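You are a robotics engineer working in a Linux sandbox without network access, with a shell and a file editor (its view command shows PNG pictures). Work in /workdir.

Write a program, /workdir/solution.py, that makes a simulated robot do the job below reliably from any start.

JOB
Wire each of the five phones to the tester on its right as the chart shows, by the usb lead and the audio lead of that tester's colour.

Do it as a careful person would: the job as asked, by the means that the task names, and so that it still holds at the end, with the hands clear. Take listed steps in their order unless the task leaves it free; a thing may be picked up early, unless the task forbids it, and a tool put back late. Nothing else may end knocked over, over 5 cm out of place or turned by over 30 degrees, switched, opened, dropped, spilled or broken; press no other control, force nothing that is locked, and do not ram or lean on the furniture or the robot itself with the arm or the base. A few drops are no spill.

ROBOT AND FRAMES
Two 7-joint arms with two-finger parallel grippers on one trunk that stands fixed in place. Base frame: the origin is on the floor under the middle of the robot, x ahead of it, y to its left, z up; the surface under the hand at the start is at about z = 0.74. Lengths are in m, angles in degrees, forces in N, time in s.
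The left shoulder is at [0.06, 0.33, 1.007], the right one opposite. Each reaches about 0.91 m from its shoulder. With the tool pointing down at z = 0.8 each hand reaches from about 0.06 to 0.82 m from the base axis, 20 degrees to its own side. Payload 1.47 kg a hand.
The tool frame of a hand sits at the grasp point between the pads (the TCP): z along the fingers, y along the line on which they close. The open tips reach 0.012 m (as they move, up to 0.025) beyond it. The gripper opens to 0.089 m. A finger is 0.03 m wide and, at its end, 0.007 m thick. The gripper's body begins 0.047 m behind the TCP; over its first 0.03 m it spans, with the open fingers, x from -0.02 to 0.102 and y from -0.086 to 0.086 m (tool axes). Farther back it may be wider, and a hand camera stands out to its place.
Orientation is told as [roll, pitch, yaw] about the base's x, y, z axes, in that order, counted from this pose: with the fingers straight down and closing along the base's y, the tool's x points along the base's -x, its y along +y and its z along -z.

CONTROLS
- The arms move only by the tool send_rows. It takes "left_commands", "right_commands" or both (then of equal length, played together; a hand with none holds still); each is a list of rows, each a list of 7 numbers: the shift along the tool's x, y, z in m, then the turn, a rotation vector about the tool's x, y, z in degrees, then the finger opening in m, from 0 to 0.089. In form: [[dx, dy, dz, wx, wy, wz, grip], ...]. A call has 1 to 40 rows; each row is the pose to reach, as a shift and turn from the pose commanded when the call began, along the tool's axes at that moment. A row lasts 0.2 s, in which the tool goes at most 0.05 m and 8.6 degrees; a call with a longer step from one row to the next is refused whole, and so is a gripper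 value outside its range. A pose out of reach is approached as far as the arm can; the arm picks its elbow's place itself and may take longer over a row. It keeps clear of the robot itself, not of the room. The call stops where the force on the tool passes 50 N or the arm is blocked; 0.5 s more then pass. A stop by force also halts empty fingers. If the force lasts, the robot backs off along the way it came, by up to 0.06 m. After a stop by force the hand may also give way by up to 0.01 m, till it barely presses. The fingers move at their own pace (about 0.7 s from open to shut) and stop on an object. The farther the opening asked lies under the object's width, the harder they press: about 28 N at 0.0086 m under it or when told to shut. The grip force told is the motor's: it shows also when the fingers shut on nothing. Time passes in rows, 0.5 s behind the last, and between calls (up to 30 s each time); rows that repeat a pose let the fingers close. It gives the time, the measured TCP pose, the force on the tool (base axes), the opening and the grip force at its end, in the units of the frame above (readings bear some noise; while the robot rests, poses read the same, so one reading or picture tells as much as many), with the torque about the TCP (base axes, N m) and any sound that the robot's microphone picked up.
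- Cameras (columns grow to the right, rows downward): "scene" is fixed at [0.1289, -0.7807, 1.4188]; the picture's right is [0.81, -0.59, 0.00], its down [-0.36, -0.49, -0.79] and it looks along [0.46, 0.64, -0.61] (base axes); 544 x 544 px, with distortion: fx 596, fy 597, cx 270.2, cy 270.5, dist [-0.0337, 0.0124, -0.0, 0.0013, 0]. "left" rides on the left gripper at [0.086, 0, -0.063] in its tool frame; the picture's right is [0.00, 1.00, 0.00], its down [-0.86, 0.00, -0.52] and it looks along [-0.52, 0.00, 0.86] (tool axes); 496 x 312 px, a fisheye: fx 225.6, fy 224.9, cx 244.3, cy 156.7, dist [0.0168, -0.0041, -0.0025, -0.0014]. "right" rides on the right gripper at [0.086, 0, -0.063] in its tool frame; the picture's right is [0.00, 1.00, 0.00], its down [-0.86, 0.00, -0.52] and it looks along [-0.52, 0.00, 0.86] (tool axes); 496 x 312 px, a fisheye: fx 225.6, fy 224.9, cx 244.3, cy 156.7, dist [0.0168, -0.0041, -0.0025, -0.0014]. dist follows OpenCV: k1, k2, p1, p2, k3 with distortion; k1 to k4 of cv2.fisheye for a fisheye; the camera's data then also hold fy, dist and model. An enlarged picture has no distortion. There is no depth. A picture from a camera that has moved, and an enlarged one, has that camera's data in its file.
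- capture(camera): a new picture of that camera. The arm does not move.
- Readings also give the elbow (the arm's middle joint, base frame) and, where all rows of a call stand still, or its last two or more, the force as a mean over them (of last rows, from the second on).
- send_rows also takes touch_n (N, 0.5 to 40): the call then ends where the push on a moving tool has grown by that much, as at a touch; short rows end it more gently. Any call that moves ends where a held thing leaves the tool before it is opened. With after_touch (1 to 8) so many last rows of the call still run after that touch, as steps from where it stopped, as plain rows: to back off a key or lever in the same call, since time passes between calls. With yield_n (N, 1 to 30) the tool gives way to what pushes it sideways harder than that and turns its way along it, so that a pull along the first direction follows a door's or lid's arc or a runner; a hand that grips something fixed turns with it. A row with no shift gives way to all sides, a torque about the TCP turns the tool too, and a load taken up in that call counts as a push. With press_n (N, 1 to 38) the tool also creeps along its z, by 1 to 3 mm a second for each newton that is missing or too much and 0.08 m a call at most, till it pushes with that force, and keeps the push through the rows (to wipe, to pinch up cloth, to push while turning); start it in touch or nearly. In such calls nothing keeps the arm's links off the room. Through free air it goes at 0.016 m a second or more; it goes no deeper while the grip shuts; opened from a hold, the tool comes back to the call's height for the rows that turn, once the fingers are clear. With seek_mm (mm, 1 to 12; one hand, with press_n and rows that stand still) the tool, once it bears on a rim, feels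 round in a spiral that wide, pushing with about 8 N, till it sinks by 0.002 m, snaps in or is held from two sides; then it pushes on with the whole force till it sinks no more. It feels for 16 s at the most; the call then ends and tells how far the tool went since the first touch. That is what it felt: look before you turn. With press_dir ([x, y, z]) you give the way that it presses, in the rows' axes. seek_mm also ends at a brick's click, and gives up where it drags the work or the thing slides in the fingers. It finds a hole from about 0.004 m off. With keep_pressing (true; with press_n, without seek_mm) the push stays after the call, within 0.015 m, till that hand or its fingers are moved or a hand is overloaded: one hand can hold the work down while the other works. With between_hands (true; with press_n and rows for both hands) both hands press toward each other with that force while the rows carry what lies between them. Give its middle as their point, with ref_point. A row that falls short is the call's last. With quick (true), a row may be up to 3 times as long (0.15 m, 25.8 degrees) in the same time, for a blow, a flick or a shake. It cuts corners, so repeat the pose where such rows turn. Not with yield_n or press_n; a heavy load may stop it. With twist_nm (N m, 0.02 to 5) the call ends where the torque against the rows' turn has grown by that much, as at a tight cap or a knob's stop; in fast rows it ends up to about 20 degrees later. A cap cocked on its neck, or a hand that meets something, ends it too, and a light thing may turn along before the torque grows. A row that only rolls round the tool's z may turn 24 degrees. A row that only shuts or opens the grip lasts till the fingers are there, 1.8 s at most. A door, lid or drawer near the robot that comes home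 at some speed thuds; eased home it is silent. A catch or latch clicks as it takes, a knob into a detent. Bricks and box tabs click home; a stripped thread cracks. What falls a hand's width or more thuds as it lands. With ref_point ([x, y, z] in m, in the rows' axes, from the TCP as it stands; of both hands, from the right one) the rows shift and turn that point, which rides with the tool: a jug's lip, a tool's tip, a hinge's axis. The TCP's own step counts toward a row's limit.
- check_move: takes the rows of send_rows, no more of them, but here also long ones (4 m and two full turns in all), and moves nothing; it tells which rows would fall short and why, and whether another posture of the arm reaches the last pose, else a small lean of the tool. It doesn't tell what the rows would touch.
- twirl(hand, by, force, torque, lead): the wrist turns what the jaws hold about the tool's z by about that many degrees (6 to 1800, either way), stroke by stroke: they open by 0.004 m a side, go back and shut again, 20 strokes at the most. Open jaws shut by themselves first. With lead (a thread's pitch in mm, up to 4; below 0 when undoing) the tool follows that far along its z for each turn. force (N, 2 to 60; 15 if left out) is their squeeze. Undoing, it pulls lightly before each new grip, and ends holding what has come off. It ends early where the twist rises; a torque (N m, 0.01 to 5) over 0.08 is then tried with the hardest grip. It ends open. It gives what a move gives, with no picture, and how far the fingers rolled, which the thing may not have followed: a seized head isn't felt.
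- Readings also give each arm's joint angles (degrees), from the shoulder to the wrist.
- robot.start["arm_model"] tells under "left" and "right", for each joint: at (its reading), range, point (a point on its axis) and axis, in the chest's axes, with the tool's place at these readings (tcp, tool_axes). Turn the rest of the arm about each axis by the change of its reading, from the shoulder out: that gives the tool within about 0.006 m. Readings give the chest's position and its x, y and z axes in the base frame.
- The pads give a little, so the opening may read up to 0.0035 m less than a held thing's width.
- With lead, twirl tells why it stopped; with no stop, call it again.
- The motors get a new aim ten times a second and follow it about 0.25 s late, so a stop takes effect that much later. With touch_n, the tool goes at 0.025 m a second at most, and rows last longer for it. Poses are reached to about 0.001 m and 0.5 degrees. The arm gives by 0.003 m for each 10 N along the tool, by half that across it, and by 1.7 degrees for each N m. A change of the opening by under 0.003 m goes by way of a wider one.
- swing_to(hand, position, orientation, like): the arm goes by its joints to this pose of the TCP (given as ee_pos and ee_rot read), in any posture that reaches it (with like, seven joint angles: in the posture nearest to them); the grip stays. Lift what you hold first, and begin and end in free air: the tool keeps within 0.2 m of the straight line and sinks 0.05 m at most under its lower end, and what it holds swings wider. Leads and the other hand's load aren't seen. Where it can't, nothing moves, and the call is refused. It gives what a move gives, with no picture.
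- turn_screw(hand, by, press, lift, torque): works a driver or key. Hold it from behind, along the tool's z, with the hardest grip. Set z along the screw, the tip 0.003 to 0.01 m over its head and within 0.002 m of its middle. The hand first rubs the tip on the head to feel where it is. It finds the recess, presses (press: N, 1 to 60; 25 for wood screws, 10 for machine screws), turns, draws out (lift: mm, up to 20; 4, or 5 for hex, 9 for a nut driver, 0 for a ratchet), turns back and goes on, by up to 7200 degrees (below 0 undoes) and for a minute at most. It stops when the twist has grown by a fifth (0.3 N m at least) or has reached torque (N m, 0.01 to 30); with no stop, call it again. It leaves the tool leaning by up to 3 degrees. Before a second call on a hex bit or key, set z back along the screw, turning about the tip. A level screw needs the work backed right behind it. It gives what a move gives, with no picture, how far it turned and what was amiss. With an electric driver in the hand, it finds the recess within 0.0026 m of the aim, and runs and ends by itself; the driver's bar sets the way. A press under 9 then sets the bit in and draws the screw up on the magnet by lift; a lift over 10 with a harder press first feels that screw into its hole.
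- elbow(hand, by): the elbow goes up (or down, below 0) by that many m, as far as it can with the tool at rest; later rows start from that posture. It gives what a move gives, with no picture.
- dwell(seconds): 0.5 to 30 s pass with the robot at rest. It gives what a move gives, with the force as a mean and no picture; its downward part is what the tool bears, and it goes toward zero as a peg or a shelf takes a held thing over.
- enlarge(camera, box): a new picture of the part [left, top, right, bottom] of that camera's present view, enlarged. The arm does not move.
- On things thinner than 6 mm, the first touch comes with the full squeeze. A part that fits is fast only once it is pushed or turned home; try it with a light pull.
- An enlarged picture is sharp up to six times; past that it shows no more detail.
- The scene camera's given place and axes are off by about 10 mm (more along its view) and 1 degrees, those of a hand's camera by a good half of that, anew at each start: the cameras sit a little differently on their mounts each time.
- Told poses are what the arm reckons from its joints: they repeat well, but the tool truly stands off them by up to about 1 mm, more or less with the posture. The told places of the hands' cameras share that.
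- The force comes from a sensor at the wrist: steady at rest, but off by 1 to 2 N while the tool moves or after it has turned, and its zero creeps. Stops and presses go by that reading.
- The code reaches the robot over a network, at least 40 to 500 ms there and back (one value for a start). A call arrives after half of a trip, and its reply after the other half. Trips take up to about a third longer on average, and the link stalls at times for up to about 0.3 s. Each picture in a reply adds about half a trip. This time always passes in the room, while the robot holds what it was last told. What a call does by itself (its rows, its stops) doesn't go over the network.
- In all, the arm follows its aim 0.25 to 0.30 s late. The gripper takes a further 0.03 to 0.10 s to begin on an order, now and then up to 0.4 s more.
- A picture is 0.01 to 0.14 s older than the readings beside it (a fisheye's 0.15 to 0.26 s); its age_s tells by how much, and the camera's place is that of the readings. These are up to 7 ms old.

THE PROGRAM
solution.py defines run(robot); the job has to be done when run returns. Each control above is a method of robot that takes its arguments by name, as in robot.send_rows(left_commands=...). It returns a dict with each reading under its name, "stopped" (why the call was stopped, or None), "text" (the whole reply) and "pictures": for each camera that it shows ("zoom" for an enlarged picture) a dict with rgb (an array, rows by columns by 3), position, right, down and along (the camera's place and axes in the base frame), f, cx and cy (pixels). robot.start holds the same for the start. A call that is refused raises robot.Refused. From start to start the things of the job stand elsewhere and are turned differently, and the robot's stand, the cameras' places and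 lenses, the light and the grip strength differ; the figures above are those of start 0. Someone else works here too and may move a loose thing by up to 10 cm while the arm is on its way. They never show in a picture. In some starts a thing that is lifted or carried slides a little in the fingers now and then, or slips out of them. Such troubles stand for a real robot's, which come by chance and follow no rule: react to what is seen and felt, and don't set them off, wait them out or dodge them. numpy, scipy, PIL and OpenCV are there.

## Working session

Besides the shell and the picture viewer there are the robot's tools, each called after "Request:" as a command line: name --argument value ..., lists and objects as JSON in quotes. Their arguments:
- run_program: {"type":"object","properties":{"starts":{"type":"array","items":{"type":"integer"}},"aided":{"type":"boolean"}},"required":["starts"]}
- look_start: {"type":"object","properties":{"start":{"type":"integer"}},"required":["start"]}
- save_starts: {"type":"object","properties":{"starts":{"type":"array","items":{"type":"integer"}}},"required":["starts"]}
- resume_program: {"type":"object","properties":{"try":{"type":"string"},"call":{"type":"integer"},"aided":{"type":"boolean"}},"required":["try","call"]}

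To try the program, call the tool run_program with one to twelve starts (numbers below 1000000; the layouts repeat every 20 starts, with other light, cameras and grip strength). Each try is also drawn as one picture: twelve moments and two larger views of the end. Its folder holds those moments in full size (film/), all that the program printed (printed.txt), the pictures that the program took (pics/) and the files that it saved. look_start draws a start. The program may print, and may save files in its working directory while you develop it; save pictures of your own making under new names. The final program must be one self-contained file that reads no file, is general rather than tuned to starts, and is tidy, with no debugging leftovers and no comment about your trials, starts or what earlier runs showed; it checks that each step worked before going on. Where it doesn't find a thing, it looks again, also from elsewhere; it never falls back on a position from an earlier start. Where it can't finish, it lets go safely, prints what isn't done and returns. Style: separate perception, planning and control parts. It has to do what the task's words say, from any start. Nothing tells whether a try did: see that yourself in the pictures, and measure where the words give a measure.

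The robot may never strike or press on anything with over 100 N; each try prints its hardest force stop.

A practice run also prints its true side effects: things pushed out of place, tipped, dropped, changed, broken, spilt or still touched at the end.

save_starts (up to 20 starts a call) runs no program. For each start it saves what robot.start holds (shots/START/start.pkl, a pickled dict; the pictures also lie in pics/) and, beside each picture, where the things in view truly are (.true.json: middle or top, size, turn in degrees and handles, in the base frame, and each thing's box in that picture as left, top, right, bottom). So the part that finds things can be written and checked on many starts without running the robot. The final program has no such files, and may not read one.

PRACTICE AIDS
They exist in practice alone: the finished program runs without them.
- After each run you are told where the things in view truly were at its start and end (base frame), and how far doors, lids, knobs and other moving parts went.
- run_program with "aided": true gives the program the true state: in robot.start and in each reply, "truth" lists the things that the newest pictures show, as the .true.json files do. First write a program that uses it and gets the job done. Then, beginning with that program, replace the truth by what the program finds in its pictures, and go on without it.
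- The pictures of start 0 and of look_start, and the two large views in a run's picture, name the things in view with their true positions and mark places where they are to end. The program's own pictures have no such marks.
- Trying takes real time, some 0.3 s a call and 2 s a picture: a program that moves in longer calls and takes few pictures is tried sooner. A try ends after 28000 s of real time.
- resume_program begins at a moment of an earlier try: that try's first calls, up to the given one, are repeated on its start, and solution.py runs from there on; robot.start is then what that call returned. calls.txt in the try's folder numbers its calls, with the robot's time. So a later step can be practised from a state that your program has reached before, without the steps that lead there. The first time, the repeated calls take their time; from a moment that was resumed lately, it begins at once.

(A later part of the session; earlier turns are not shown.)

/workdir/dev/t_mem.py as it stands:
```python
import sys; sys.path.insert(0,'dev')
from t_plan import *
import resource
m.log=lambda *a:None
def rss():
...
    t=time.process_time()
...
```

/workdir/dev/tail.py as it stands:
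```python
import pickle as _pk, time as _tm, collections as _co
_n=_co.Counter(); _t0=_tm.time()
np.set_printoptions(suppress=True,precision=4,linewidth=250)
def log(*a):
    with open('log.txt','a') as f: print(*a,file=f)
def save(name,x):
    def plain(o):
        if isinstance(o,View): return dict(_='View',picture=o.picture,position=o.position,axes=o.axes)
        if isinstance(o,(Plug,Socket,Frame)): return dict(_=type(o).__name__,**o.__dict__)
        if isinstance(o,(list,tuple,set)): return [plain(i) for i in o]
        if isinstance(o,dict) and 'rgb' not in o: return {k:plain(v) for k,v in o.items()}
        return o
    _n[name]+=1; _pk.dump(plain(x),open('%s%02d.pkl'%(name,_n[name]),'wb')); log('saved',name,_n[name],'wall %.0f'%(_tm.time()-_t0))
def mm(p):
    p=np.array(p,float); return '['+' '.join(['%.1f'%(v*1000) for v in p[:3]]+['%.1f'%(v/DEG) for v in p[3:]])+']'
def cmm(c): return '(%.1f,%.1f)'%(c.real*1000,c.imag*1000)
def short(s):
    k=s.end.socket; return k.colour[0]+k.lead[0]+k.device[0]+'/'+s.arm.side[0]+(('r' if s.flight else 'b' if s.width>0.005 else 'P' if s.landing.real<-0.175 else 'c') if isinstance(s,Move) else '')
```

View /workdir/tmp/a.png

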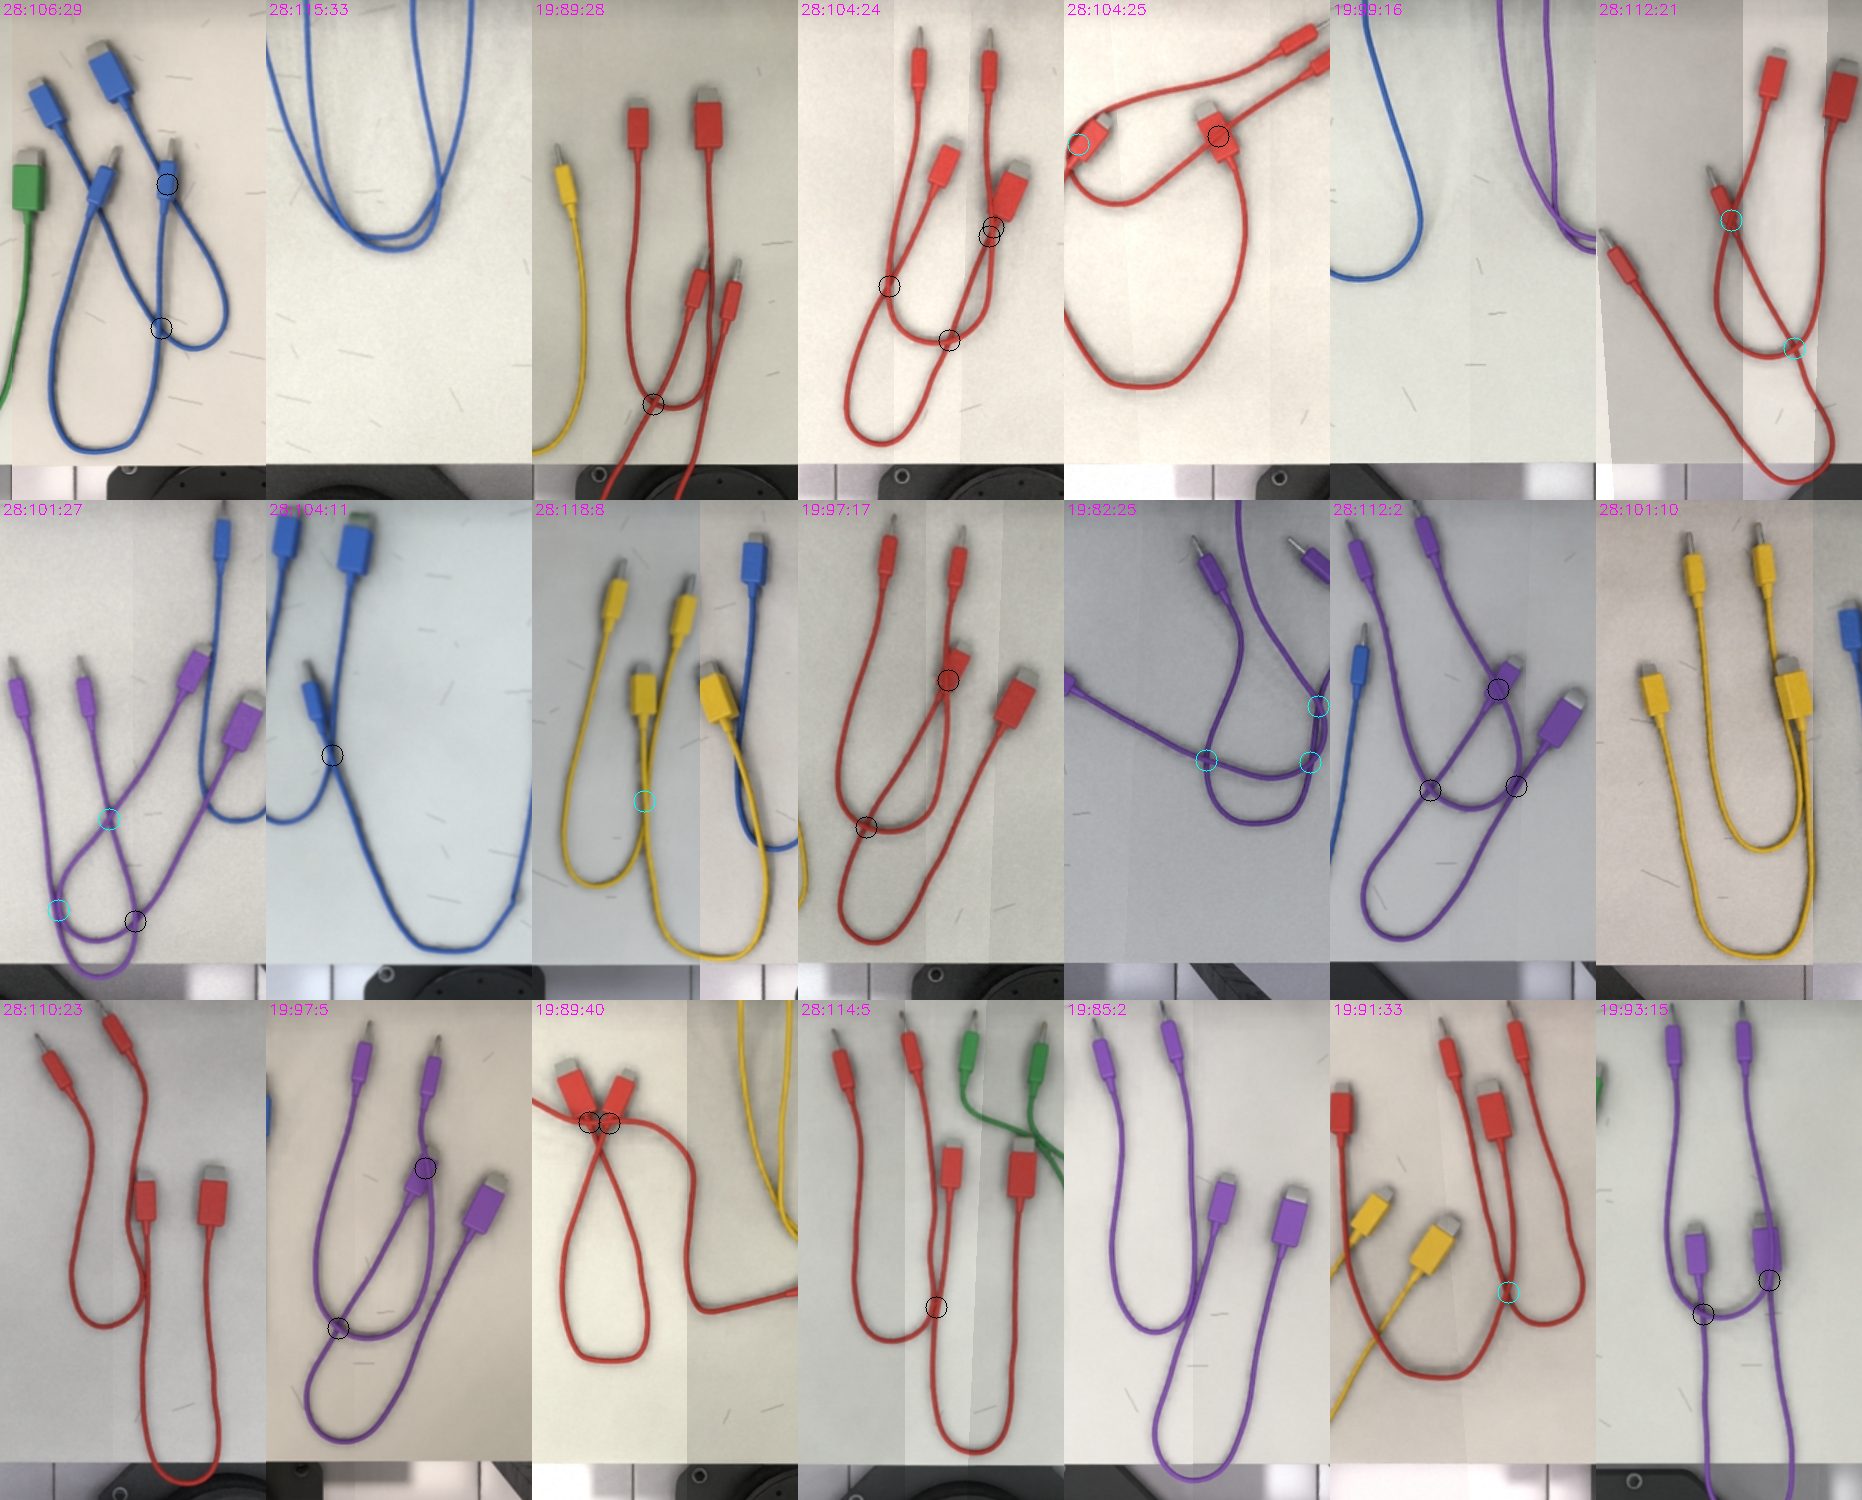

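```bash
cd /workdir && wc -l src/*.py solution.py && cat dev/mk.sh && ls runs | tail -15 && cat dev/t_plan.py && cat dev/t_mem.py
```

```text
   150 src/00_head.py
   124 src/10_view.py
   126 src/20_rack.py
   371 src/30_leads.py
   594 src/40_plan.py
   182 src/50_control.py
   395 src/60_skills.py
  1967 solution.py
  3909 total
#!/bin/bash
cd /workdir && cat src/*.py dev/tail.py dev/${1:-main1}.py > solution.py && python3 -c "import ast;ast.parse(open('solution.py').read())" && (python3 -m pyflakes solution.py 2>/dev/null || true)
025_start92
026_start92
027_start92
028_start100
028_start101
028_start102
028_start104
028_start106
028_start107
028_start110
028_start111
028_start112
028_start114
028_start115
028_start118
import sys; sys.path.insert(0,'dev')
from ld import *
import time
def setup_for(run):
    rack,shots,f=lp(sorted(glob.glob(f'runs/{run}/cal*.pkl'))[-1]); return Progress(sockets_of(['red','yellow','green','blue','purple'])),[Arm(s,f['left'][0]) for s in SIDES]
def table_of(run,n):
    views,seated,hw=lp(f'runs/{run}/survey{int(n):02d}.pkl'); return Table(views,Grid(complex(-0.41,-hw),complex(-0.004,hw),0.8*MM)),set(seated)
def planner_at(run,n):
    p,arms=setup_for(run); table,p.seated=table_of(run,n); return Planner(table,p,arms)
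def one(a):
    out=[]; m.log=lambda *x: out.append(' '.join(map(str,x))) if x[0]=='offers' else 0
    t=time.process_time(); p=planner_at(*a); t1=time.process_time(); s=p.next_step()
    return '%s:%s %.0f+%.0fs %s %s'%(a[0][9:],a[1],t1-t,time.process_time()-t1,cmm(s.landing) if isinstance(s,Move) else '',out[0][7:230])
if __name__=='__main__':
    from multiprocessing import Pool
    jobs=[]
    for n in sys.argv[1:]:
        if ':' in n: run=n.replace(':','_start'); continue
        if n=='all': jobs+=[(r[5:],1) for r in sorted(glob.glob('runs/013_*')+glob.glob('runs/017_*'))]; continue
        jobs.append((run,n))
    for s in Pool(2).imap(one,jobs): print(s)
import sys; sys.path.insert(0,'dev')
from t_plan import *
import resource
m.log=lambda *a:None
def rss():
print('start',rss())
p,arms=setup_for('018_start65'); print('setup',rss())
for n in range(1,7):
    t=time.process_time()
    table,p.seated=table_of('018_start65',n); a=rss(); t1=time.process_time()
    pl=Planner(table,p,arms); b=rss(); t2=time.process_time(); s=pl.next_step(); c=rss(); t3=time.process_time(); del pl,table
    print(n,short(s),'table',a,'planner',b,'step',c,'after',rss(),'%.1f %.1f %.1f'%(t1-t,t2-t1,t3-t2))
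```

```bash
cd /workdir && grep -n -i "force\|stop" runs/028_start107/log.txt | head -40; ls runs/028_start107
```

```text
37:    r 59.2 12 [-200.5 -327.2 -14.0 0.0 0.0 -68.6] err [0.4 0.7 13.3 0.0 0.1 0.3] F [ 0.2 -0.3  0.3] w 18.9 [-88  36  72 139 -56  43 -85] e1.23 stopped in row 7 (right hand): the force on the tool changed by as much as was asked; the commanded pose now l  
54:    r 101.6 12 [-277.4 -384.3 -14.0 0.0 0.0 -53.4] err [-0.0 -0.4 13.3 -0.1 0.1 -0.1] F [0.2 0.  0.5] w 15.6 [-117   65   87  147  -78   67  -99] e1.13 stopped in row 6 (right hand): the force on the tool changed by as much as was asked; the commanded pose now l  
72:    r 144.2 7 [-86.9 -280.8 -4.0 0.0 0.0 1.2] err [0.7 0.3 3.0 0.1 -0.2 -0.1] F [-0.3  0.   0.2] w 21.6 [ -70   70   79  114  -75   72 -141] e1.10 stopped in row 7 (right hand): the force on the tool changed by as much as was asked; the commanded pose now l  
79:    r 155.4 17 [-10.9 -283.4 31.0 0.0 -0.2 0.0] err [-5.1 0.3 -0.1 0.2 0.3 0.1] F [-0.4  0.1 -0.3] w 12.3 [ -59   69   78   97  -70   76 -147] e1.10 stopped in row 17 (right hand): the force on the tool changed by as much as was asked; the commanded pose now  snap 
94:    r 176.6 7 [-81.8 -378.5 -4.0 0.0 0.0 -18.3] err [0.4 0.2 3.0 -0.1 0.1 -0.3] F [ 0.  -0.2  0.4] w 24.9 [ -77   68   76  109  -73   70 -135] e1.11 stopped in row 7 (right hand): the force on the tool changed by as much as was asked; the commanded pose now l  
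115:    r 209.2 12 [-232.2 -250.7 -14.0 0.0 0.0 -83.2] err [0.2 0.8 13.2 0.0 0.1 0.0] F [ 0.2 -0.2  0.2] w 16.8 [-88  37  80 147 -60  43 -56] e1.24 stopped in row 7 (right hand): the force on the tool changed by as much as was asked; the commanded pose now l  
133:    r 249.0 7 [-107.9 -371.2 -4.0 0.0 0.0 1.3] err [0.2 -0.2 3.0 0.1 0.0 0.0] F [-0.4  0.3  0. ] w 18.3 [ -81   65   76  116  -72   68 -153] e1.12 stopped in row 7 (right hand): the force on the tool changed by as much as was asked; the commanded pose now l  
140:    r 261.4 20 [-11.1 -373.9 30.8 0.0 0.0 0.0] err [-5.4 -0.1 -0.1 -0.4 0.3 0.1] F [-0.2  0.  -0.5] w 9.6 [ -64   67   74   93  -67   74 -158] e1.11 stopped in row 20 (right hand): the force on the tool changed by as much as was asked; the commanded pose now  snap 
155:    r 280.9 7 [-108.2 -226.2 -4.0 0.0 0.0 20.9] err [0.3 -0.6 3.2 0.1 0.2 -0.1] F [-0.3  0.   0.2] w 21.6 [ -67   64   77  120  -72   67 -154] e1.12 stopped in row 7 (right hand): the force on the tool changed by as much as was asked; the commanded pose now l  
176:    r 314.0 12 [-307.4 -127.8 -14.0 0.0 0.0 -88.5] err [0.8 0.4 13.0 0.0 0.1 0.0] F [-0.1  0.   0.8] w 14.7 [-88  13 102 161 -31  25 -48] e1.29 stopped in row 7 (right hand): the force on the tool changed by as much as was asked; the commanded pose now l  
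194:    r 356.8 12 [-247.2 -56.6 -14.0 0.0 0.0 -84.9] err [0.9 0.5 13.5 0.0 0.3 0.1] F [0.2 0.  0. ] w 16.8 [-97 -15 128 145  26  28 -87] e1.28 stopped in row 7 (right hand): the force on the tool changed by as much as was asked; the commanded pose now l  
212:    r 397.2 7 [-105.3 -56.6 -4.0 0.0 0.0 22.4] err [0.1 -0.8 2.9 0.0 0.0 -0.1] F [0.2 0.2 0.4] w 20.7 [ -38   56   67  113  -62   59 -143] e1.16 stopped in row 7 (right hand): the force on the tool changed by as much as was asked; the commanded pose now l  
219:    r 410.5 17 [-11.7 -124.8 30.6 0.0 0.0 0.0] err [-5.6 0.0 0.2 -0.2 0.3 -0.1] F [-0.5  0.2 -0.2] w 12.3 [ -36   56   63   95  -55   65 -137] e1.15 stopped in row 17 (right hand): the force on the tool changed by as much as was asked; the commanded pose now  snap 
259:    r 466.2 12 [-292.5 45.1 -14.0 0.0 0.0 -94.7] err [-0.1 -0.2 13.2 0.1 -0.2 0.1] F [-0.1 -0.1  0.3] w 12.3 [-91 -17 137 140  24  29 -59] e1.28 stopped in row 7 (right hand): the force on the tool changed by as much as was asked; the commanded pose now l  
277:    r 505.6 7 [-94.6 -86.4 -4.0 0.0 0.0 -12.2] err [0.5 -1.0 3.1 -0.1 -0.1 0.1] F [-0.2  0.4  0.2] w 18.3 [ -36   47   59  113  -53   52 -116] e1.19 stopped in row 7 (right hand): the force on the tool changed by as much as was asked; the commanded pose now l  
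284:    r 517.5 20 [-10.6 -99.0 30.7 0.0 -0.1 0.0] err [-6.4 -0.1 -0.0 -0.1 0.1 0.1] F [-0.8  0.  -0.6] w 9.6 [ -31   53   58   95  -51   62 -137] e1.16 stopped in row 20 (right hand): the force on the tool changed by as much as was asked; the commanded pose now  snap 
311:    r 555.6 20 [-12.8 -216.2 35.1 0.0 0.0 0.0] err [-5.9 0.2 0.1 -0.1 0.4 0.1] F [-0.6 -0.1 -0.7] w 9.6 [ -50   61   71   98  -62   70 -143] e1.14 stopped in row 20 (right hand): the force on the tool changed by as much as was asked; the commanded pose now  snap 
325:    r 578.9 12 [-217.0 66.5 -14.0 0.0 0.0 -101.2] err [-0.3 -0.4 12.6 -0.2 -0.1 0.3] F [0.1 0.2 0. ] w 15.9 [ -8  32  47 124 -38  40 -14] e1.24 stopped in row 7 (right hand): the force on the tool changed by as much as was asked; the commanded pose now l  
344:    r 622.6 12 [-267.7 -349.6 -14.0 0.0 0.0 -99.6] err [0.3 -0.5 13.1 0.1 0.0 -0.0] F [-0.2 -0.2  0.5] w 13.2 [-109   31   82  151  -56   38  -59] e1.25 stopped in row 7 (right hand): the force on the tool changed by as much as was asked; the commanded pose now l  
362:    r 670.9 7 [-84.7 42.6 -4.0 0.0 0.0 -4.6] err [1.0 0.5 2.9 0.2 0.0 -0.1] F [-0.2  0.   0.4] w 20.7 [ -22   66   69   97  -67   68 -110] e1.11 stopped in row 7 (right hand): the force on the tool changed by as much as was asked; the commanded pose now l  
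369:    r 682.1 17 [-11.3 32.8 30.8 0.0 0.0 0.0] err [-5.8 0.5 0.2 -0.3 0.5 0.1] F [-0.7  0.  -0.3] w 12.3 [ -16   68   69   79  -63   76 -125] e1.10 stopped in row 17 (right hand): the force on the tool changed by as much as was asked; the commanded pose now  snap 
384:    r 706.7 7 [-80.5 -58.2 -4.0 0.0 0.0 -15.3] err [-0.2 -0.1 2.8 -0.2 0.1 0.2] F [-0.2 -0.2  0.2] w 24.9 [ -37   60   68  106  -65   64 -107] e1.14 stopped in row 7 (right hand): the force on the tool changed by as much as was asked; the commanded pose now l  
405:    l 741.7 12 [-216.2 201.7 -14.0 0.0 0.0 47.2] err [0.1 -0.8 12.7 0.1 0.0 0.2] F [-0.2  0.   0. ] w 20.1 [-25  27  54 134 -39  36 -74] e1.25 stopped in row 7 (left hand): the force on the tool changed by as much as was asked; the commanded pose now li  
408:    l 752.5 26 [-250.0 125.9 220.0 0.0 0.0 47.2] err [5.5 14.4 -49.2 0.1 0.0 0.2] F [ 0.  -0.4 -0.5] w 3.9 [-62  10 104 124 -12  59 -84] e1.30 stopped in row 20 (left hand): the held thing left the tool; the commanded pose is now the measured one  
410:    l 760.4 6 [-244.5 140.3 2.0 0.1 0.0 47.3] err [0.2 0.9 1.3 0.0 0.0 0.0] F [0.1 0.3 2. ] w 3.9 [ -87  -27  127  132   37   37 -120] e1.25 stopped in row 6 (left hand): the force on the tool changed by as much as was asked; the commanded pose now li  
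423:    l 785.7 12 [-283.5 188.6 -14.0 0.0 0.0 61.6] err [0.2 -0.4 15.5 0.1 -0.1 0.1] F [-0.8 -0.1  1. ] w 11.7 [-26  17  59 145 -30  30 -59] e1.28 stopped in row 6 (left hand): the force on the tool changed by as much as was asked; the commanded pose now li  
449:    r 844.1 20 [-12.4 -58.4 35.5 0.0 0.0 0.0] err [-7.2 0.3 -1.8 0.0 0.6 0.1] F [-0.1  0.9 -3.2] w 9.6 [ -28   58   63   91  -55   67 -132] e1.14 stopped in row 20 (right hand): the force on the tool changed by as much as was asked; the commanded pose now   
464:    r 860.6 7 [-15.0 -58.4 32.8 0.0 0.0 0.0] err [-8.1 0.3 0.7 -0.2 0.6 0.2] F [-0.3  1.  -0.1] w 9.6 [ -28   57   62   92  -54   67 -132] e1.15 stopped in row 7 (right hand): the force on the tool changed by as much as was asked; the commanded pose now l snap 
483:    r 885.5 7 [-198.0 72.2 -4.0 0.0 0.0 32.6] err [0.6 0.6 2.9 0.2 -0.1 -0.1] F [ 0.  -0.1  0.8] w 18.3 [ -21   50   65  117  -59   54 -136] e1.18 stopped in row 7 (right hand): the force on the tool changed by as much as was asked; the commanded pose now l  
490:    r 901.6 20 [-10.1 58.6 30.9 0.0 -0.1 0.0] err [-7.1 0.3 -0.2 -0.2 0.2 0.0] F [-0.9  0.7 -0.7] w 9.6 [  -7   60   54   77  -50   68 -128] e1.13 stopped in row 20 (right hand): the force on the tool changed by as much as was asked; the commanded pose now  snap 
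505:    r 922.9 12 [-269.4 -200.2 -14.0 0.0 0.0 -87.9] err [0.4 -0.4 13.1 -0.2 0.0 -0.0] F [ 0.1 -0.2  0.7] w 13.5 [-88  18  87 156 -40  29 -57] e1.29 stopped in row 7 (right hand): the force on the tool changed by as much as was asked; the commanded pose now l  
523:    l 964.8 7 [-100.7 60.4 -4.0 0.0 0.0 -15.1] err [1.2 -0.3 2.6 -0.1 -0.3 -0.0] F [-0.4  0.6  1.1] w 18.9 [  -4   59   56   89  -54   62 -129] e1.13 stopped in row 7 (left hand): the force on the tool changed by as much as was asked; the commanded pose now li  
530:    l 982.0 20 [-10.0 216.8 30.6 0.0 -0.3 0.0] err [-6.1 0.1 0.0 0.4 0.5 -0.2] F [-0.4 -0.1  0.3] w 9.6 [ -20   54   55   88  -48   64 -134] e1.15 stopped in row 20 (left hand): the force on the tool changed by as much as was asked; the commanded pose now l snap 
556:    r 1022.8 20 [-12.8 99.7 33.5 0.0 -3.0 0.0] err [-8.7 0.1 -0.4 -0.2 0.4 0.1] F [-1.3 -0.2 -0.4] w 9.6 [  -5   65   61   74  -59   71 -122] e1.11 stopped in row 20 (right hand): the force on the tool changed by as much as was asked; the commanded pose now   
561:    r 1029.2 7 [-12.8 99.7 33.5 0.0 -3.0 0.0] err [-8.0 0.0 0.8 0.0 -0.3 0.0] F [-0.5  0.1  0.1] w 9.6 [  -5   65   61   75  -59   70 -122] e1.11 stopped in row 7 (right hand): the force on the tool changed by as much as was asked; the commanded pose now l snap 
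575:    l 1047.9 12 [-301.6 295.8 -14.0 0.0 0.0 83.9] err [0.5 0.5 12.5 -0.3 0.1 0.2] F [-0.5 -0.3  1.7] w 14.7 [-100    4  121  160   -9   22  -66] e1.30 stopped in row 8 (left hand): the force on the tool changed by as much as was asked; the commanded pose now li  
593:    l 1089.5 12 [-155.1 260.0 -14.0 0.0 0.0 69.5] err [0.3 0.2 12.6 0.2 -0.4 -0.2] F [-0.4  0.2  0.3] w 11.1 [-32  32  53 127 -42  40 -61] e1.24 stopped in row 8 (left hand): the force on the tool changed by as much as was asked; the commanded pose now li  
609:    l 1117.3 12 [-292.1 3.4 -14.0 0.0 0.0 90.1] err [-0.0 -1.4 12.4 -0.1 0.3 -0.0] F [-0.1  0.   0.3] w 11.1 [ 13  36  43 116 -36  42 -11] e1.22 stopped in row 8 (left hand): the force on the tool changed by as much as was asked; the commanded pose now li  
639:    l 1175.8 20 [-13.9 257.8 34.7 0.0 0.0 0.0] err [-6.7 0.2 0.6 0.3 0.7 -0.3] F [-0.5  0.2 -0.3] w 9.6 [ -29   56   61   92  -52   66 -134] e1.15 stopped in row 20 (left hand): the force on the tool changed by as much as was asked; the commanded pose now l snap 
655:    l 1195.2 7 [-87.3 395.8 -4.0 0.0 0.0 36.2] err [0.3 -0.0 2.5 -0.1 0.2 0.2] F [-0.2 -0.1  0.5] w 18.3 [ -50   43   57  117  -50   48 -108] e1.20 stopped in row 7 (left hand): the force on the tool changed by as much as was asked; the commanded pose now li  
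cal01.pkl
calls.txt
close01.pkl
close02.pkl
close03.pkl
close04.pkl
close05.pkl
close06.pkl
close07.pkl
close08.pkl
close09.pkl
close10.pkl
close11.pkl
close12.pkl
close13.pkl
close14.pkl
close15.pkl
close16.pkl
close17.pkl
close18.pkl
close19.pkl
close20.pkl
close21.pkl
close22.pkl
close23.pkl
close24.pkl
close25.pkl
close26.pkl
close27.pkl
close28.pkl
close29.pkl
close30.pkl
close31.pkl
close32.pkl
close33.pkl
close34.pkl
close35.pkl
close36.pkl
close37.pkl
close38.pkl
close39.pkl
close40.pkl
close41.pkl
film
film.png
held01.pkl
held02.pkl
held03.pkl
held04.pkl
held05.pkl
held06.pkl
held07.pkl
held08.pkl
held09.pkl
held10.pkl
held11.pkl
held12.pkl
held13.pkl
held14.pkl
held15.pkl
held16.pkl
held17.pkl
held18.pkl
held19.pkl
held20.pkl
held21.pkl
held22.pkl
log.txt
pics
printed.txt
seat01.pkl
seat02.pkl
seat03.pkl
seat04.pkl
seat05.pkl
seat06.pkl
seat07.pkl
seat08.pkl
seat09.pkl
seat10.pkl
seat11.pkl
seat12.pkl
seat13.pkl
seat14.pkl
seat15.pkl
seat16.pkl
seat17.pkl
seat18.pkl
seat19.pkl
solution.py
survey01.pkl
survey02.pkl
survey03.pkl
survey04.pkl
survey05.pkl
survey06.pkl
survey07.pkl
survey08.pkl
survey09.pkl
survey10.pkl
survey11.pkl
survey12.pkl
survey13.pkl
survey14.pkl
survey15.pkl
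survey16.pkl
survey17.pkl
survey18.pkl
survey19.pkl
survey20.pkl
survey21.pkl
survey22.pkl
survey23.pkl
survey24.pkl
survey25.pkl
survey26.pkl
survey27.pkl
survey28.pkl
survey29.pkl
survey30.pkl
survey31.pkl
survey32.pkl
survey33.pkl
survey34.pkl
survey35.pkl
survey36.pkl
survey37.pkl
survey38.pkl
survey39.pkl
survey40.pkl
survey41.pkl
```

```bash
cd /workdir && grep -n "stopped" runs/028_start107/log.txt | grep -v "changed by as much" | cut -c1-330; echo; cat src/00_head.py src/10_view.py src/20_rack.py
```

```text
408:    l 752.5 26 [-250.0 125.9 220.0 0.0 0.0 47.2] err [5.5 14.4 -49.2 0.1 0.0 0.2] F [ 0.  -0.4 -0.5] w 3.9 [-62  10 104 124 -12  59 -84] e1.30 stopped in row 20 (left hand): the held thing left the tool; the commanded pose is now the measured one  
795:    l 1407.9 10 [-116.0 164.0 12.0 0.0 0.0 0.0] err [63.3 -27.6 -3.9 0.2 -0.1 -22.7] F [-3.2  0.   0. ] w 3.6 [ -15   61   60   89  -57   65 -144] e1.13 stopped in row 2 (left hand): the force on the tool passed its limit at 50 N (the readings are from after the  pop, thud 

"""Wires five phones to their testers with the usb and audio leads of each tester's colour.

Each lead is lifted by its bend, which frees it from the others, and laid down in front of its
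station; then its plugs are picked up one by one and pushed home. The file has four parts:
the model of the things, perception, planning and control; run() at the end ties them together.

Lengths are in m and angles in radians. Once the rack of stations is found, all places are told
in its frame: the origin lies on the table under the middle of the sockets' face, the first axis
points into the sockets, the second to the left and the third up. A place on the table is a
complex number, ahead + 1j * left, so that multiplying by heading(angle) turns it.
"""
from collections import defaultdict
from dataclasses import dataclass, field, replace
from functools import cached_property, reduce
from itertools import combinations, product

import cv2
import numpy as np
from scipy import ndimage
from scipy.optimize import least_squares
from scipy.spatial.transform import Rotation

# ======================================================================================
# Model: the robot and the things of the job
# ======================================================================================

MM = 0.001
DEG = np.pi / 180
UP = np.array([0.0, 0.0, 1.0])

SIDES = {"left": 1, "right": -1}
TOOL_DOWN = np.diag([-1.0, 1.0, -1.0])
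FINGER_REACH = 0.026        # from the TCP to the tips of nearly shut fingers
FINGER_HALF_WIDTH = 0.015
FINGER_THICKNESS = 0.007
KNUCKLE_THICKNESS = 0.028   # of a finger at the height of the sockets
WIDE_OPEN = 0.089
NOMINAL_TABLE_Z = 0.74

PAINTS = {"red": (3, 0.68), "yellow": (48, 0.75), "green": (129, 0.52), "blue": (220, 0.66), "purple": (270, 0.54)}
COLOURS = list(PAINTS)      # each paint is told by its hue in degrees and its saturation

CABLE_LENGTH = 0.32
CABLE_RADIUS = 0.0015
RELIEF_LENGTH = 0.009       # of the sleeve between a plug's body and its cable
SLEEVE_RADIUS = 0.0028
BODY_HEIGHT = 0.0076
EDGE_RADIUS = 0.002         # of a plug's body


@dataclass(frozen=True)
class PlugShape:
    width: float
    length: float
    pin_length: float
    mouth: tuple            # half the width and half the height of its socket's mouth
    held_length: float      # of its outline, as the hand's camera sees it lying level in the fingers
    seated_length: float    # by which its body stands out from the face when it is home


PLUGS = {
    "small": PlugShape(0.0122, 0.0225, 0.007, (0.00475, 0.00185), 0.0242, 0.0225),
    "wide": PlugShape(0.0158, 0.026, 0.009, (0.00655, 0.00285), 0.0285, 0.026),
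    "audio": PlugShape(0.0095, 0.0225, 0.014, (0.0023, 0.0023), 0.0231, 0.0211),
}

# For each lead: the device, the kind of plug and the offset to the left of the station's middle.
WIRING = {
    "usb": (("phone", "small", 0.0323), ("tester", "wide", -0.0265)),
    "audio": (("phone", "audio", 0.0584), ("tester", "audio", -0.0584)),
}
SOCKET_HEIGHT = 0.0358
SOCKET_RIM = 0.0007
STATION_PITCH = 0.158
PLATE_FRONT = -0.009        # the rack's base plate stands out in front of the face
TABLE_FRONT, TABLE_HALF_WIDTH = -0.3, 0.43
TESTER_OFFSET, TESTER_WIDTH, TESTER_LENGTH, TESTER_TOP = -0.0425, 0.064, 0.115, 0.049


@dataclass(frozen=True)
class Socket:
    colour: str
    lead: str
    device: str
    kind: str
    left: float

    @property
    def key(self):
        return self.colour, self.lead

    @property
    def point(self):
        return above(1j * self.left, SOCKET_HEIGHT)

    def __str__(self):
        return f"{self.colour} {self.lead} lead into the {self.device}"


def sockets_of(colours):
    """All sockets of a rack whose testers have these colours from left to right."""
    return [Socket(colour, lead, device, kind, ((len(colours) - 1) / 2 - index) * STATION_PITCH + offset)
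            for index, colour in enumerate(colours)
            for lead, ends in WIRING.items() for device, kind, offset in ends]


@dataclass(frozen=True)
class Frame:
    """A level frame, given by its origin and yaw in the robot's base frame."""
    origin: np.ndarray
    yaw: float = 0.0

    def to_base(self, points):
        return self.origin + np.asarray(points, float) @ turn(yaw=self.yaw).T

    def from_base(self, points):
        return (np.asarray(points, float) - self.origin) @ turn(yaw=self.yaw)


def heading(angle):
    return np.exp(1j * np.asarray(angle))


def wrap(angle):
    return (angle + np.pi) % (2 * np.pi) - np.pi


def turn(roll=0.0, pitch=0.0, yaw=0.0):
    return Rotation.from_euler("xyz", [roll, pitch, yaw]).as_matrix()


def lattice(aheads, lefts):
    """All places with one of these distances ahead and one of these to the left."""
    return (np.reshape(aheads, (-1, 1)) + 1j * np.asarray(lefts)).ravel()


def rectangle(back, front, half_width):
    """The corners of a rectangle that lies along the first axis."""
    return lattice([back, front], [-half_width, half_width])[[0, 1, 3, 2]]


def above(places, height):
    """The points at that height over places on the table."""
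    return np.stack(np.broadcast_arrays(np.real(places), np.imag(places), height), axis=-1)


def under(point):
    return complex(point[0], point[1])


# ======================================================================================
# Perception: pictures
# ======================================================================================

class View:
    """A picture with its camera's pose in some frame, corrected by the error of the camera's mount."""

    def __init__(self, picture, frame, mount_error):
        self.picture = picture
        self.rgb = picture["rgb"]
        told = np.stack([picture["right"], picture["down"], picture["along"]], axis=1)
        self.position = frame.from_base(picture["position"] + told @ mount_error[:3])
        self.axes = turn(yaw=-frame.yaw) @ told @ Rotation.from_rotvec(mount_error[3:]).as_matrix()

    def project(self, points):
        picture = self.picture
        x, y, z = np.moveaxis((np.asarray(points) - self.position) @ self.axes, -1, 0)
        if picture.get("model") == "fisheye":
            radius = np.hypot(x, y) + 1e-12
            angle = np.arctan2(radius, z)
            scale = angle * np.polyval([*picture["dist"][::-1], 1.0], angle ** 2) / radius
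        else:
            scale = 1 / np.maximum(z, 1e-6)
        return np.stack([picture["f"] * x * scale + picture["cx"],
                         picture.get("fy", picture["f"]) * y * scale + picture["cy"]], axis=-1)

    def shows(self, points, margin=1):
        pixels = self.project(points)
        size = np.array(self.rgb.shape[1::-1])
        return np.all((pixels >= margin) & (pixels <= size - 1 - margin), axis=-1)

    def sample(self, points, images):
        """The values of images that lie like the picture, at a two-dimensional array of points."""
        pixels = self.project(points).astype(np.float32)
        return np.stack([cv2.remap(image, pixels, None, cv2.INTER_LINEAR) for image in images])


def colour_strengths(rgb):
    """For each of the five colours, the share of each pixel that it covers."""
    image = rgb.astype(np.float32)
    some = image[::4, ::4].reshape(-1, 3)
    top = some.max(axis=1)
    grey = some[(np.ptp(some, axis=1) < 0.25 * top) & (top > 70) & (top < 250)]
    if len(grey) > 50:
        cast = np.median(grey, axis=0)
        image *= cast.mean() / cast
    hue, saturation, value = cv2.split(cv2.cvtColor(image, cv2.COLOR_RGB2HSV))
    strengths = []
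    for own_hue, own_saturation in PAINTS.values():
        gap = np.abs(hue - own_hue)
        chroma = np.clip((27 - np.minimum(gap, 360 - gap)) / 10, 0, 1) * saturation * value
        vivid = np.clip((chroma / (value + 10) / own_saturation - 0.2) / 0.62, 0, 1)
        strengths.append(np.maximum(cv2.dilate(vivid, disc(2)) * chroma / (cv2.dilate(chroma, disc(2)) + 1), vivid ** 2))
    return np.stack(strengths)


def disc(radius):
    return cv2.getStructuringElement(cv2.MORPH_ELLIPSE, (2 * radius + 1, 2 * radius + 1))


class Grid:
    """Square cells that cover a level rectangle; images on it have rows ahead and columns to the left."""

    def __init__(self, low, high, cell):
        self.low, self.cell = low, cell
        self.places = np.arange(low.real, high.real, cell)[:, None] + 1j * np.arange(low.imag, high.imag, cell)
        self.shape = self.places.shape

    def cells(self, length):
        return max(1, round(length / self.cell))

    def pixels(self, places):
        offsets = (np.ravel(places) - self.low) / self.cell
        return np.column_stack([offsets.imag, offsets.real]).astype(np.float32)

    def read(self, image, places):
        """The image's values at places on the table, 0 outside of it."""
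        count = np.size(places)
        block = np.resize(self.pixels(places), (count // 256 + 1, 256, 2))
        return cv2.remap(image, block, None, cv2.INTER_LINEAR).ravel()[:count].reshape(np.shape(places))

    def paint(self, mask, places, width=None, value=1):
        """Paints the line of that width through these places, or without a width the area that they bound."""
        pixels = [np.round(16 * self.pixels(places)).astype(np.int32)]
        if width:
            cv2.polylines(mask, pixels, False, value, self.cells(width), shift=4)
        else:
            cv2.fillPoly(mask, pixels, value, shift=4)


class Patch:
    """The colours of thin things in a level plane, as one enlarged view shows them, seen from above."""

    def __init__(self, view, grid, height):
        self.grid = grid
        self.eye, self.eye_height = under(view.position), view.position[2] - height
        corners = self.eye + lattice([0, 0.1], [0, 0.1]) * heading(np.angle(under(view.axes[:, 2])))
        mapping = cv2.getPerspectiveTransform(np.float32(view.project(above(corners, height))), grid.pixels(corners))
        images = [np.ones(view.rgb.shape[:2], np.float32), np.float32(np.ptp(view.rgb, axis=2)), *colour_strengths(view.rgb)]
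        self.seen, self.chroma, *strengths = (cv2.warpPerspective(image, mapping, grid.shape[::-1]) for image in images)
        size = tuple(count // grid.cells(0.004) for count in grid.shape[::-1])
        known = cv2.resize(self.seen, size, interpolation=cv2.INTER_AREA) > 0.99
        self.strengths = [self.without_ground(strength, known) for strength in strengths]

    @staticmethod
    def without_ground(strength, known):
        """Takes away what belongs to broad coloured areas, such as mats."""
        coarse = cv2.resize(strength, known.shape[::-1], interpolation=cv2.INTER_AREA)
        lowest = cv2.erode(np.where(known, coarse, 1), np.ones((9, 9), np.uint8))
        ground = cv2.dilate(np.where(known, lowest, 0), np.ones((11, 11), np.uint8))
        ground = cv2.resize(np.minimum(ground, 0.6), strength.shape[::-1])
        return np.maximum(strength - ground, 0) / (1 - ground)

    def slant(self, place):
        """How far a thing at this place seems to shift for each unit of its height."""
        return (place - self.eye) / self.eye_height


def own_and_other(strengths, colour):
    """The strength of one colour, and that of the strongest other one."""
    others = list(strengths)
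    return others.pop(COLOURS.index(colour)), reduce(np.maximum, others)


# ======================================================================================
# Perception: the rack and its sockets
# ======================================================================================

LEAST_CONTRAST = 0.25
# The kinds of socket that are sought, how far off, at which depths of the camera, and how many a hand must see.
CALIBRATION_ROUNDS = [(["wide"], 0.036, (-0.016, 0, 0.016), 4), (PLUGS, 0.01, (-0.008, 0.008), 8), (PLUGS, 0.003, (0,), 12)]


def find_testers(view):
    """Lists (colour, middle of the front edge) of what looks like a tester's top: a patch of its
    colour and size that ends sharply at the far end and on the side away from the camera."""
    grid = Grid(0.3 - 0.7j, 1.05 + 0.7j, 2 * MM)
    length, width, band = grid.cells(TESTER_LENGTH), grid.cells(TESTER_WIDTH), 4
    on_the_left = grid.places.imag > view.position[1]
    found = []
    for colour, strength in zip(COLOURS, view.sample(above(grid.places, TESTER_TOP), colour_strengths(view.rgb))):
        top = cv2.morphologyEx(strength, cv2.MORPH_CLOSE, disc(7))
        beyond = np.roll(cv2.blur(top, (width, band)), -(length + band) // 2, axis=0)
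        strip = cv2.blur(top, (band, length))
        beside = np.where(on_the_left, *(np.roll(strip, way * (width + band) // 2, axis=1) for way in (-1, 1)))
        score = cv2.blur(top, (width, length)) - beyond - beside
        peaks = (score > 0.45) & (score == ndimage.maximum_filter(score, 41))
        found += [(colour, place - TESTER_LENGTH / 2) for place in grid.places[peaks]]
    return found


def find_rack(views):
    """The rack's rough frame and its testers' colours from left to right, or None if they are not
    all seen in a row. The views are told in a frame on the table under the robot."""
    testers = [tester for view in views for tester in find_testers(view)]
    best, best_votes = None, 0
    for _, anchor in testers:
        slots = {}
        for colour, place in testers:
            shift = place - anchor
            slot = round(shift.imag / STATION_PITCH)
            if abs(shift.imag - slot * STATION_PITCH) < 0.03 and abs(shift.real) < 0.02 + 0.1 * abs(shift.imag):
                slots.setdefault((-slot, colour), []).append(place)
        order = sorted(slots)
        whole = (sorted(colour for _, colour in order) == sorted(COLOURS)
                 and np.all(np.diff([slot for slot, _ in order]) == 1))
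        votes = sum(map(len, slots.values()))
        if whole and votes > best_votes:
            places = np.array([np.mean(slots[key]) for key in order])
            yaw = np.median([np.angle(one - other) for one, other in combinations(places, 2)]) - np.pi / 2
            middle = places.mean() - 1j * TESTER_OFFSET * heading(yaw)
            best = Frame(above(middle, NOMINAL_TABLE_Z), yaw), [colour for _, colour in order]
            best_votes = votes
    return best


def mouth_outline(kind, grown):
    """Offsets, left + 1j * up, round a socket's mouth, that far outside of it."""
    half_width, half_height = PLUGS[kind].mouth
    if kind == "audio":
        return (half_width + grown) * heading(np.linspace(0, 2 * np.pi, 24, endpoint=False))
    steps = np.linspace(-0.85, 0.85, 6)
    return np.concatenate([lattice(steps * half_width, [-half_height - grown, half_height + grown]),
                           lattice([-half_width - grown, half_width + grown], steps * half_height)])


def find_socket(view, socket, reach):
    """The contrast and the middle of the clearest dark mouth in a light rim within reach of the socket's place."""
    if not view.shows(socket.point, margin=10):
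        return 0, socket.point
    cell = 0.15 * MM if reach < 0.008 else 0.3 * MM
    span, pad = round(reach / cell), round(0.008 / cell)
    steps = np.arange(-span - pad, span + pad + 1) * cell
    points = socket.point + np.stack(np.meshgrid(0.0, steps, steps, indexing="ij"), axis=-1)[0]
    face = view.sample(points, [view.rgb.astype(np.float32).mean(axis=2)])[0]
    face = np.log(cv2.GaussianBlur(face, (0, 0), 1) + 12)

    def along_outline(grown):
        shifts = mouth_outline(socket.kind, grown) / cell + pad * (1 + 1j)
        return np.stack([face[round(shift.real):, round(shift.imag):][:2 * span + 1, :2 * span + 1] for shift in shifts])

    rises = np.tanh((along_outline(SOCKET_RIM / 2) - along_outline(-0.6 * SOCKET_RIM)) / 0.5)
    score = cv2.GaussianBlur(rises.mean(axis=0) - 0.5 * rises.std(axis=0), (0, 0), 1)
    peak = np.unravel_index(np.argmax(score), score.shape)
    if score[peak] <= 0:
        return 0, socket.point
    weights = np.clip(score - 0.8 * score[peak], 0, None)
    labels, _ = ndimage.label(weights > 0)
    middle = np.array(ndimage.center_of_mass(weights * (labels == labels[peak])))
    return score[peak], socket.point + np.append(0, (middle - span) * cell)


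def adjust(rack, sightings):
    """Fits the rack's frame and the cameras' mount errors to sightings (side, picture, socket, pixel).
    The hands may disagree a little about where the rack is, so each gets its own frame."""
    def unpack(values):
        return {side: (Frame(rack.origin + values[:3] + own[6:], rack.yaw + values[3]), own[:6])
                for side, own in zip(SIDES, values[4:].reshape(2, 9))}

    def misfits(values):
        fitted = unpack(values)
        seen = [(View(picture, *fitted[side]).project(socket.point) - pixel) / (0.003 * picture["f"])
                for side, picture, socket, pixel in sightings]
        return np.concatenate([*seen, values / doubts])

    doubts = np.array([0.03, 0.03, 2 * MM, 0.05] + 2 * ([5 * MM, 5 * MM, 10 * MM] + [0.5 * DEG] * 3 + [0.7 * MM] * 3))
    return unpack(least_squares(misfits, np.zeros(len(doubts)), x_scale=doubts, loss="soft_l1", f_scale=1.5).x)


def calibrate(rack, shots):
    """Each hand's frame and mount error from shots (side, picture, sockets in it), or None if too few
    sockets are seen. The wide sockets, which are like nothing else, are sought first and farthest,
    and also as they would look from a camera that sits nearer or farther off."""
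    fitted = {side: (rack, np.zeros(6)) for side in SIDES}
    for kinds, reach, depths, least in CALIBRATION_ROUNDS:
        sightings = []
        for side, picture, sockets in shots:
            frame, mount_error = fitted[side]
            for socket in (socket for socket in sockets if socket.kind in kinds):
                views = [View(picture, frame, mount_error + [0, 0, depth, 0, 0, 0]) for depth in depths]
                contrast, point, view = max(((*find_socket(view, socket, reach), view) for view in views), key=lambda find: find[0])
                if contrast > LEAST_CONTRAST:
                    sightings.append((side, picture, socket, view.project(point)))
        log('sightings', [sum(sighting[0] == side for sighting in sightings) for side in SIDES])  #DBG
        if any(sum(sighting[0] == side for sighting in sightings) < least for side in SIDES):
            return None
        fitted = adjust(rack, sightings)
    return fitted
```

```bash
cd /workdir && python3 dev/t_plan.py 028:106 28 29 028:104 23 24 25 && python3 dev/t_mem.py
```

```text
106:28 3+3s (-135.0,40.0) bap/rr(5)<gup/rr:21.8 but/r(6)<gup/rr:27.3 but/rb(7)<gup/rr:27.8 bap/lb(8)<gup/rr:31.6 bup/rr(15)<gup/rr:33.1 gup/rr:33.6 gut/lb:37.8 bap/r(24)<gup/rr:47.3 gap/lr(3)<bap/rr:49.2 gut/r:50.0 gap/lb(10)<bap/rr:55.6 gat/l(11)<b
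106:29 2+2s (-80.0,-192.0) bap/rr:4.2 bup/rr(2)<bap/rr:7.5 gut/r(0)<bap/rr:10.6 but/lb(7)<bap/rr:11.9 but/r(7)<bap/rr:12.1 gup/rr(3)<bap/rr:13.4 bat/r:14.8 bat/rb:16.2 gap/lr(9)<bap/rr:21.7 gat/lb(10)<gup/lr:23.3 gat/l(11)<gup/lr:24.9
104:23 2+3s (-110.0,40.0) rap/l(6)<yup/lr:16.6 rat/lb(7)<yup/lr:17.1 rap/lr(15)<yup/lr:19.5 rup/lr(7)<yup/lr:22.0 rup/lb(8)<yup/lr:25.5 rup/l(10)<yup/lr:27.0 yup/lr(4)<rap/lr:36.5 yap/rr(5)<rap/lr:37.2 yup/lb(7)<rap/lr:39.6 yut/l(7)<rap/lr:40.0 yap/
104:24 2+2s  rap/l:14.2 rat/lb:14.6 rap/lr:15.4 rup/lr:15.5 rut/lb:27.2 rup/l:28.7 yup/lr(4)<rap/lr:35.0 yup/lb(6)<rap/lr:37.4 yap/rr(10)<rap/lr:41.1 yap/lb(10)<yup/rr:43.2 yap/l(11)<yup/rr:44.6 yup/l(14)<rap/lr:45.2
104:25 2+2s (-135.0,216.0) rup/lr:18.2 yup/lr:21.5 rat/lb(7)<rup/lr:24.2 rup/lb:25.2 yup/lb:25.7 rup/l:28.2 yap/rr(4)<rat/lP:31.5 yup/l:33.6 yap/lb(10)<yup/rr:40.0 yap/l(11)<yup/rr:41.4
start (91, 91)
setup (91, 102)
1 yut/lP table (242, 242) planner (246, 246) step (255, 255) after (153, 255) 1.1 1.7 8.1
2 put/r table (251, 255) planner (251, 255) step (261, 261) after (172, 260) 0.7 1.4 6.0
3 put/r table (251, 260) planner (251, 260) step (261, 261) after (153, 261) 0.8 1.7 6.0
4 pup/r table (251, 261) planner (251, 261) step (256, 261) after (153, 261) 0.8 1.7 6.5
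5 pap/rr table (251, 261) planner (251, 261) step (256, 261) after (153, 261) 0.6 1.6 5.8
6 pap/rr table (251, 261) planner (251, 261) step (256, 261) after (153, 261) 0.8 1.7 6.3
```

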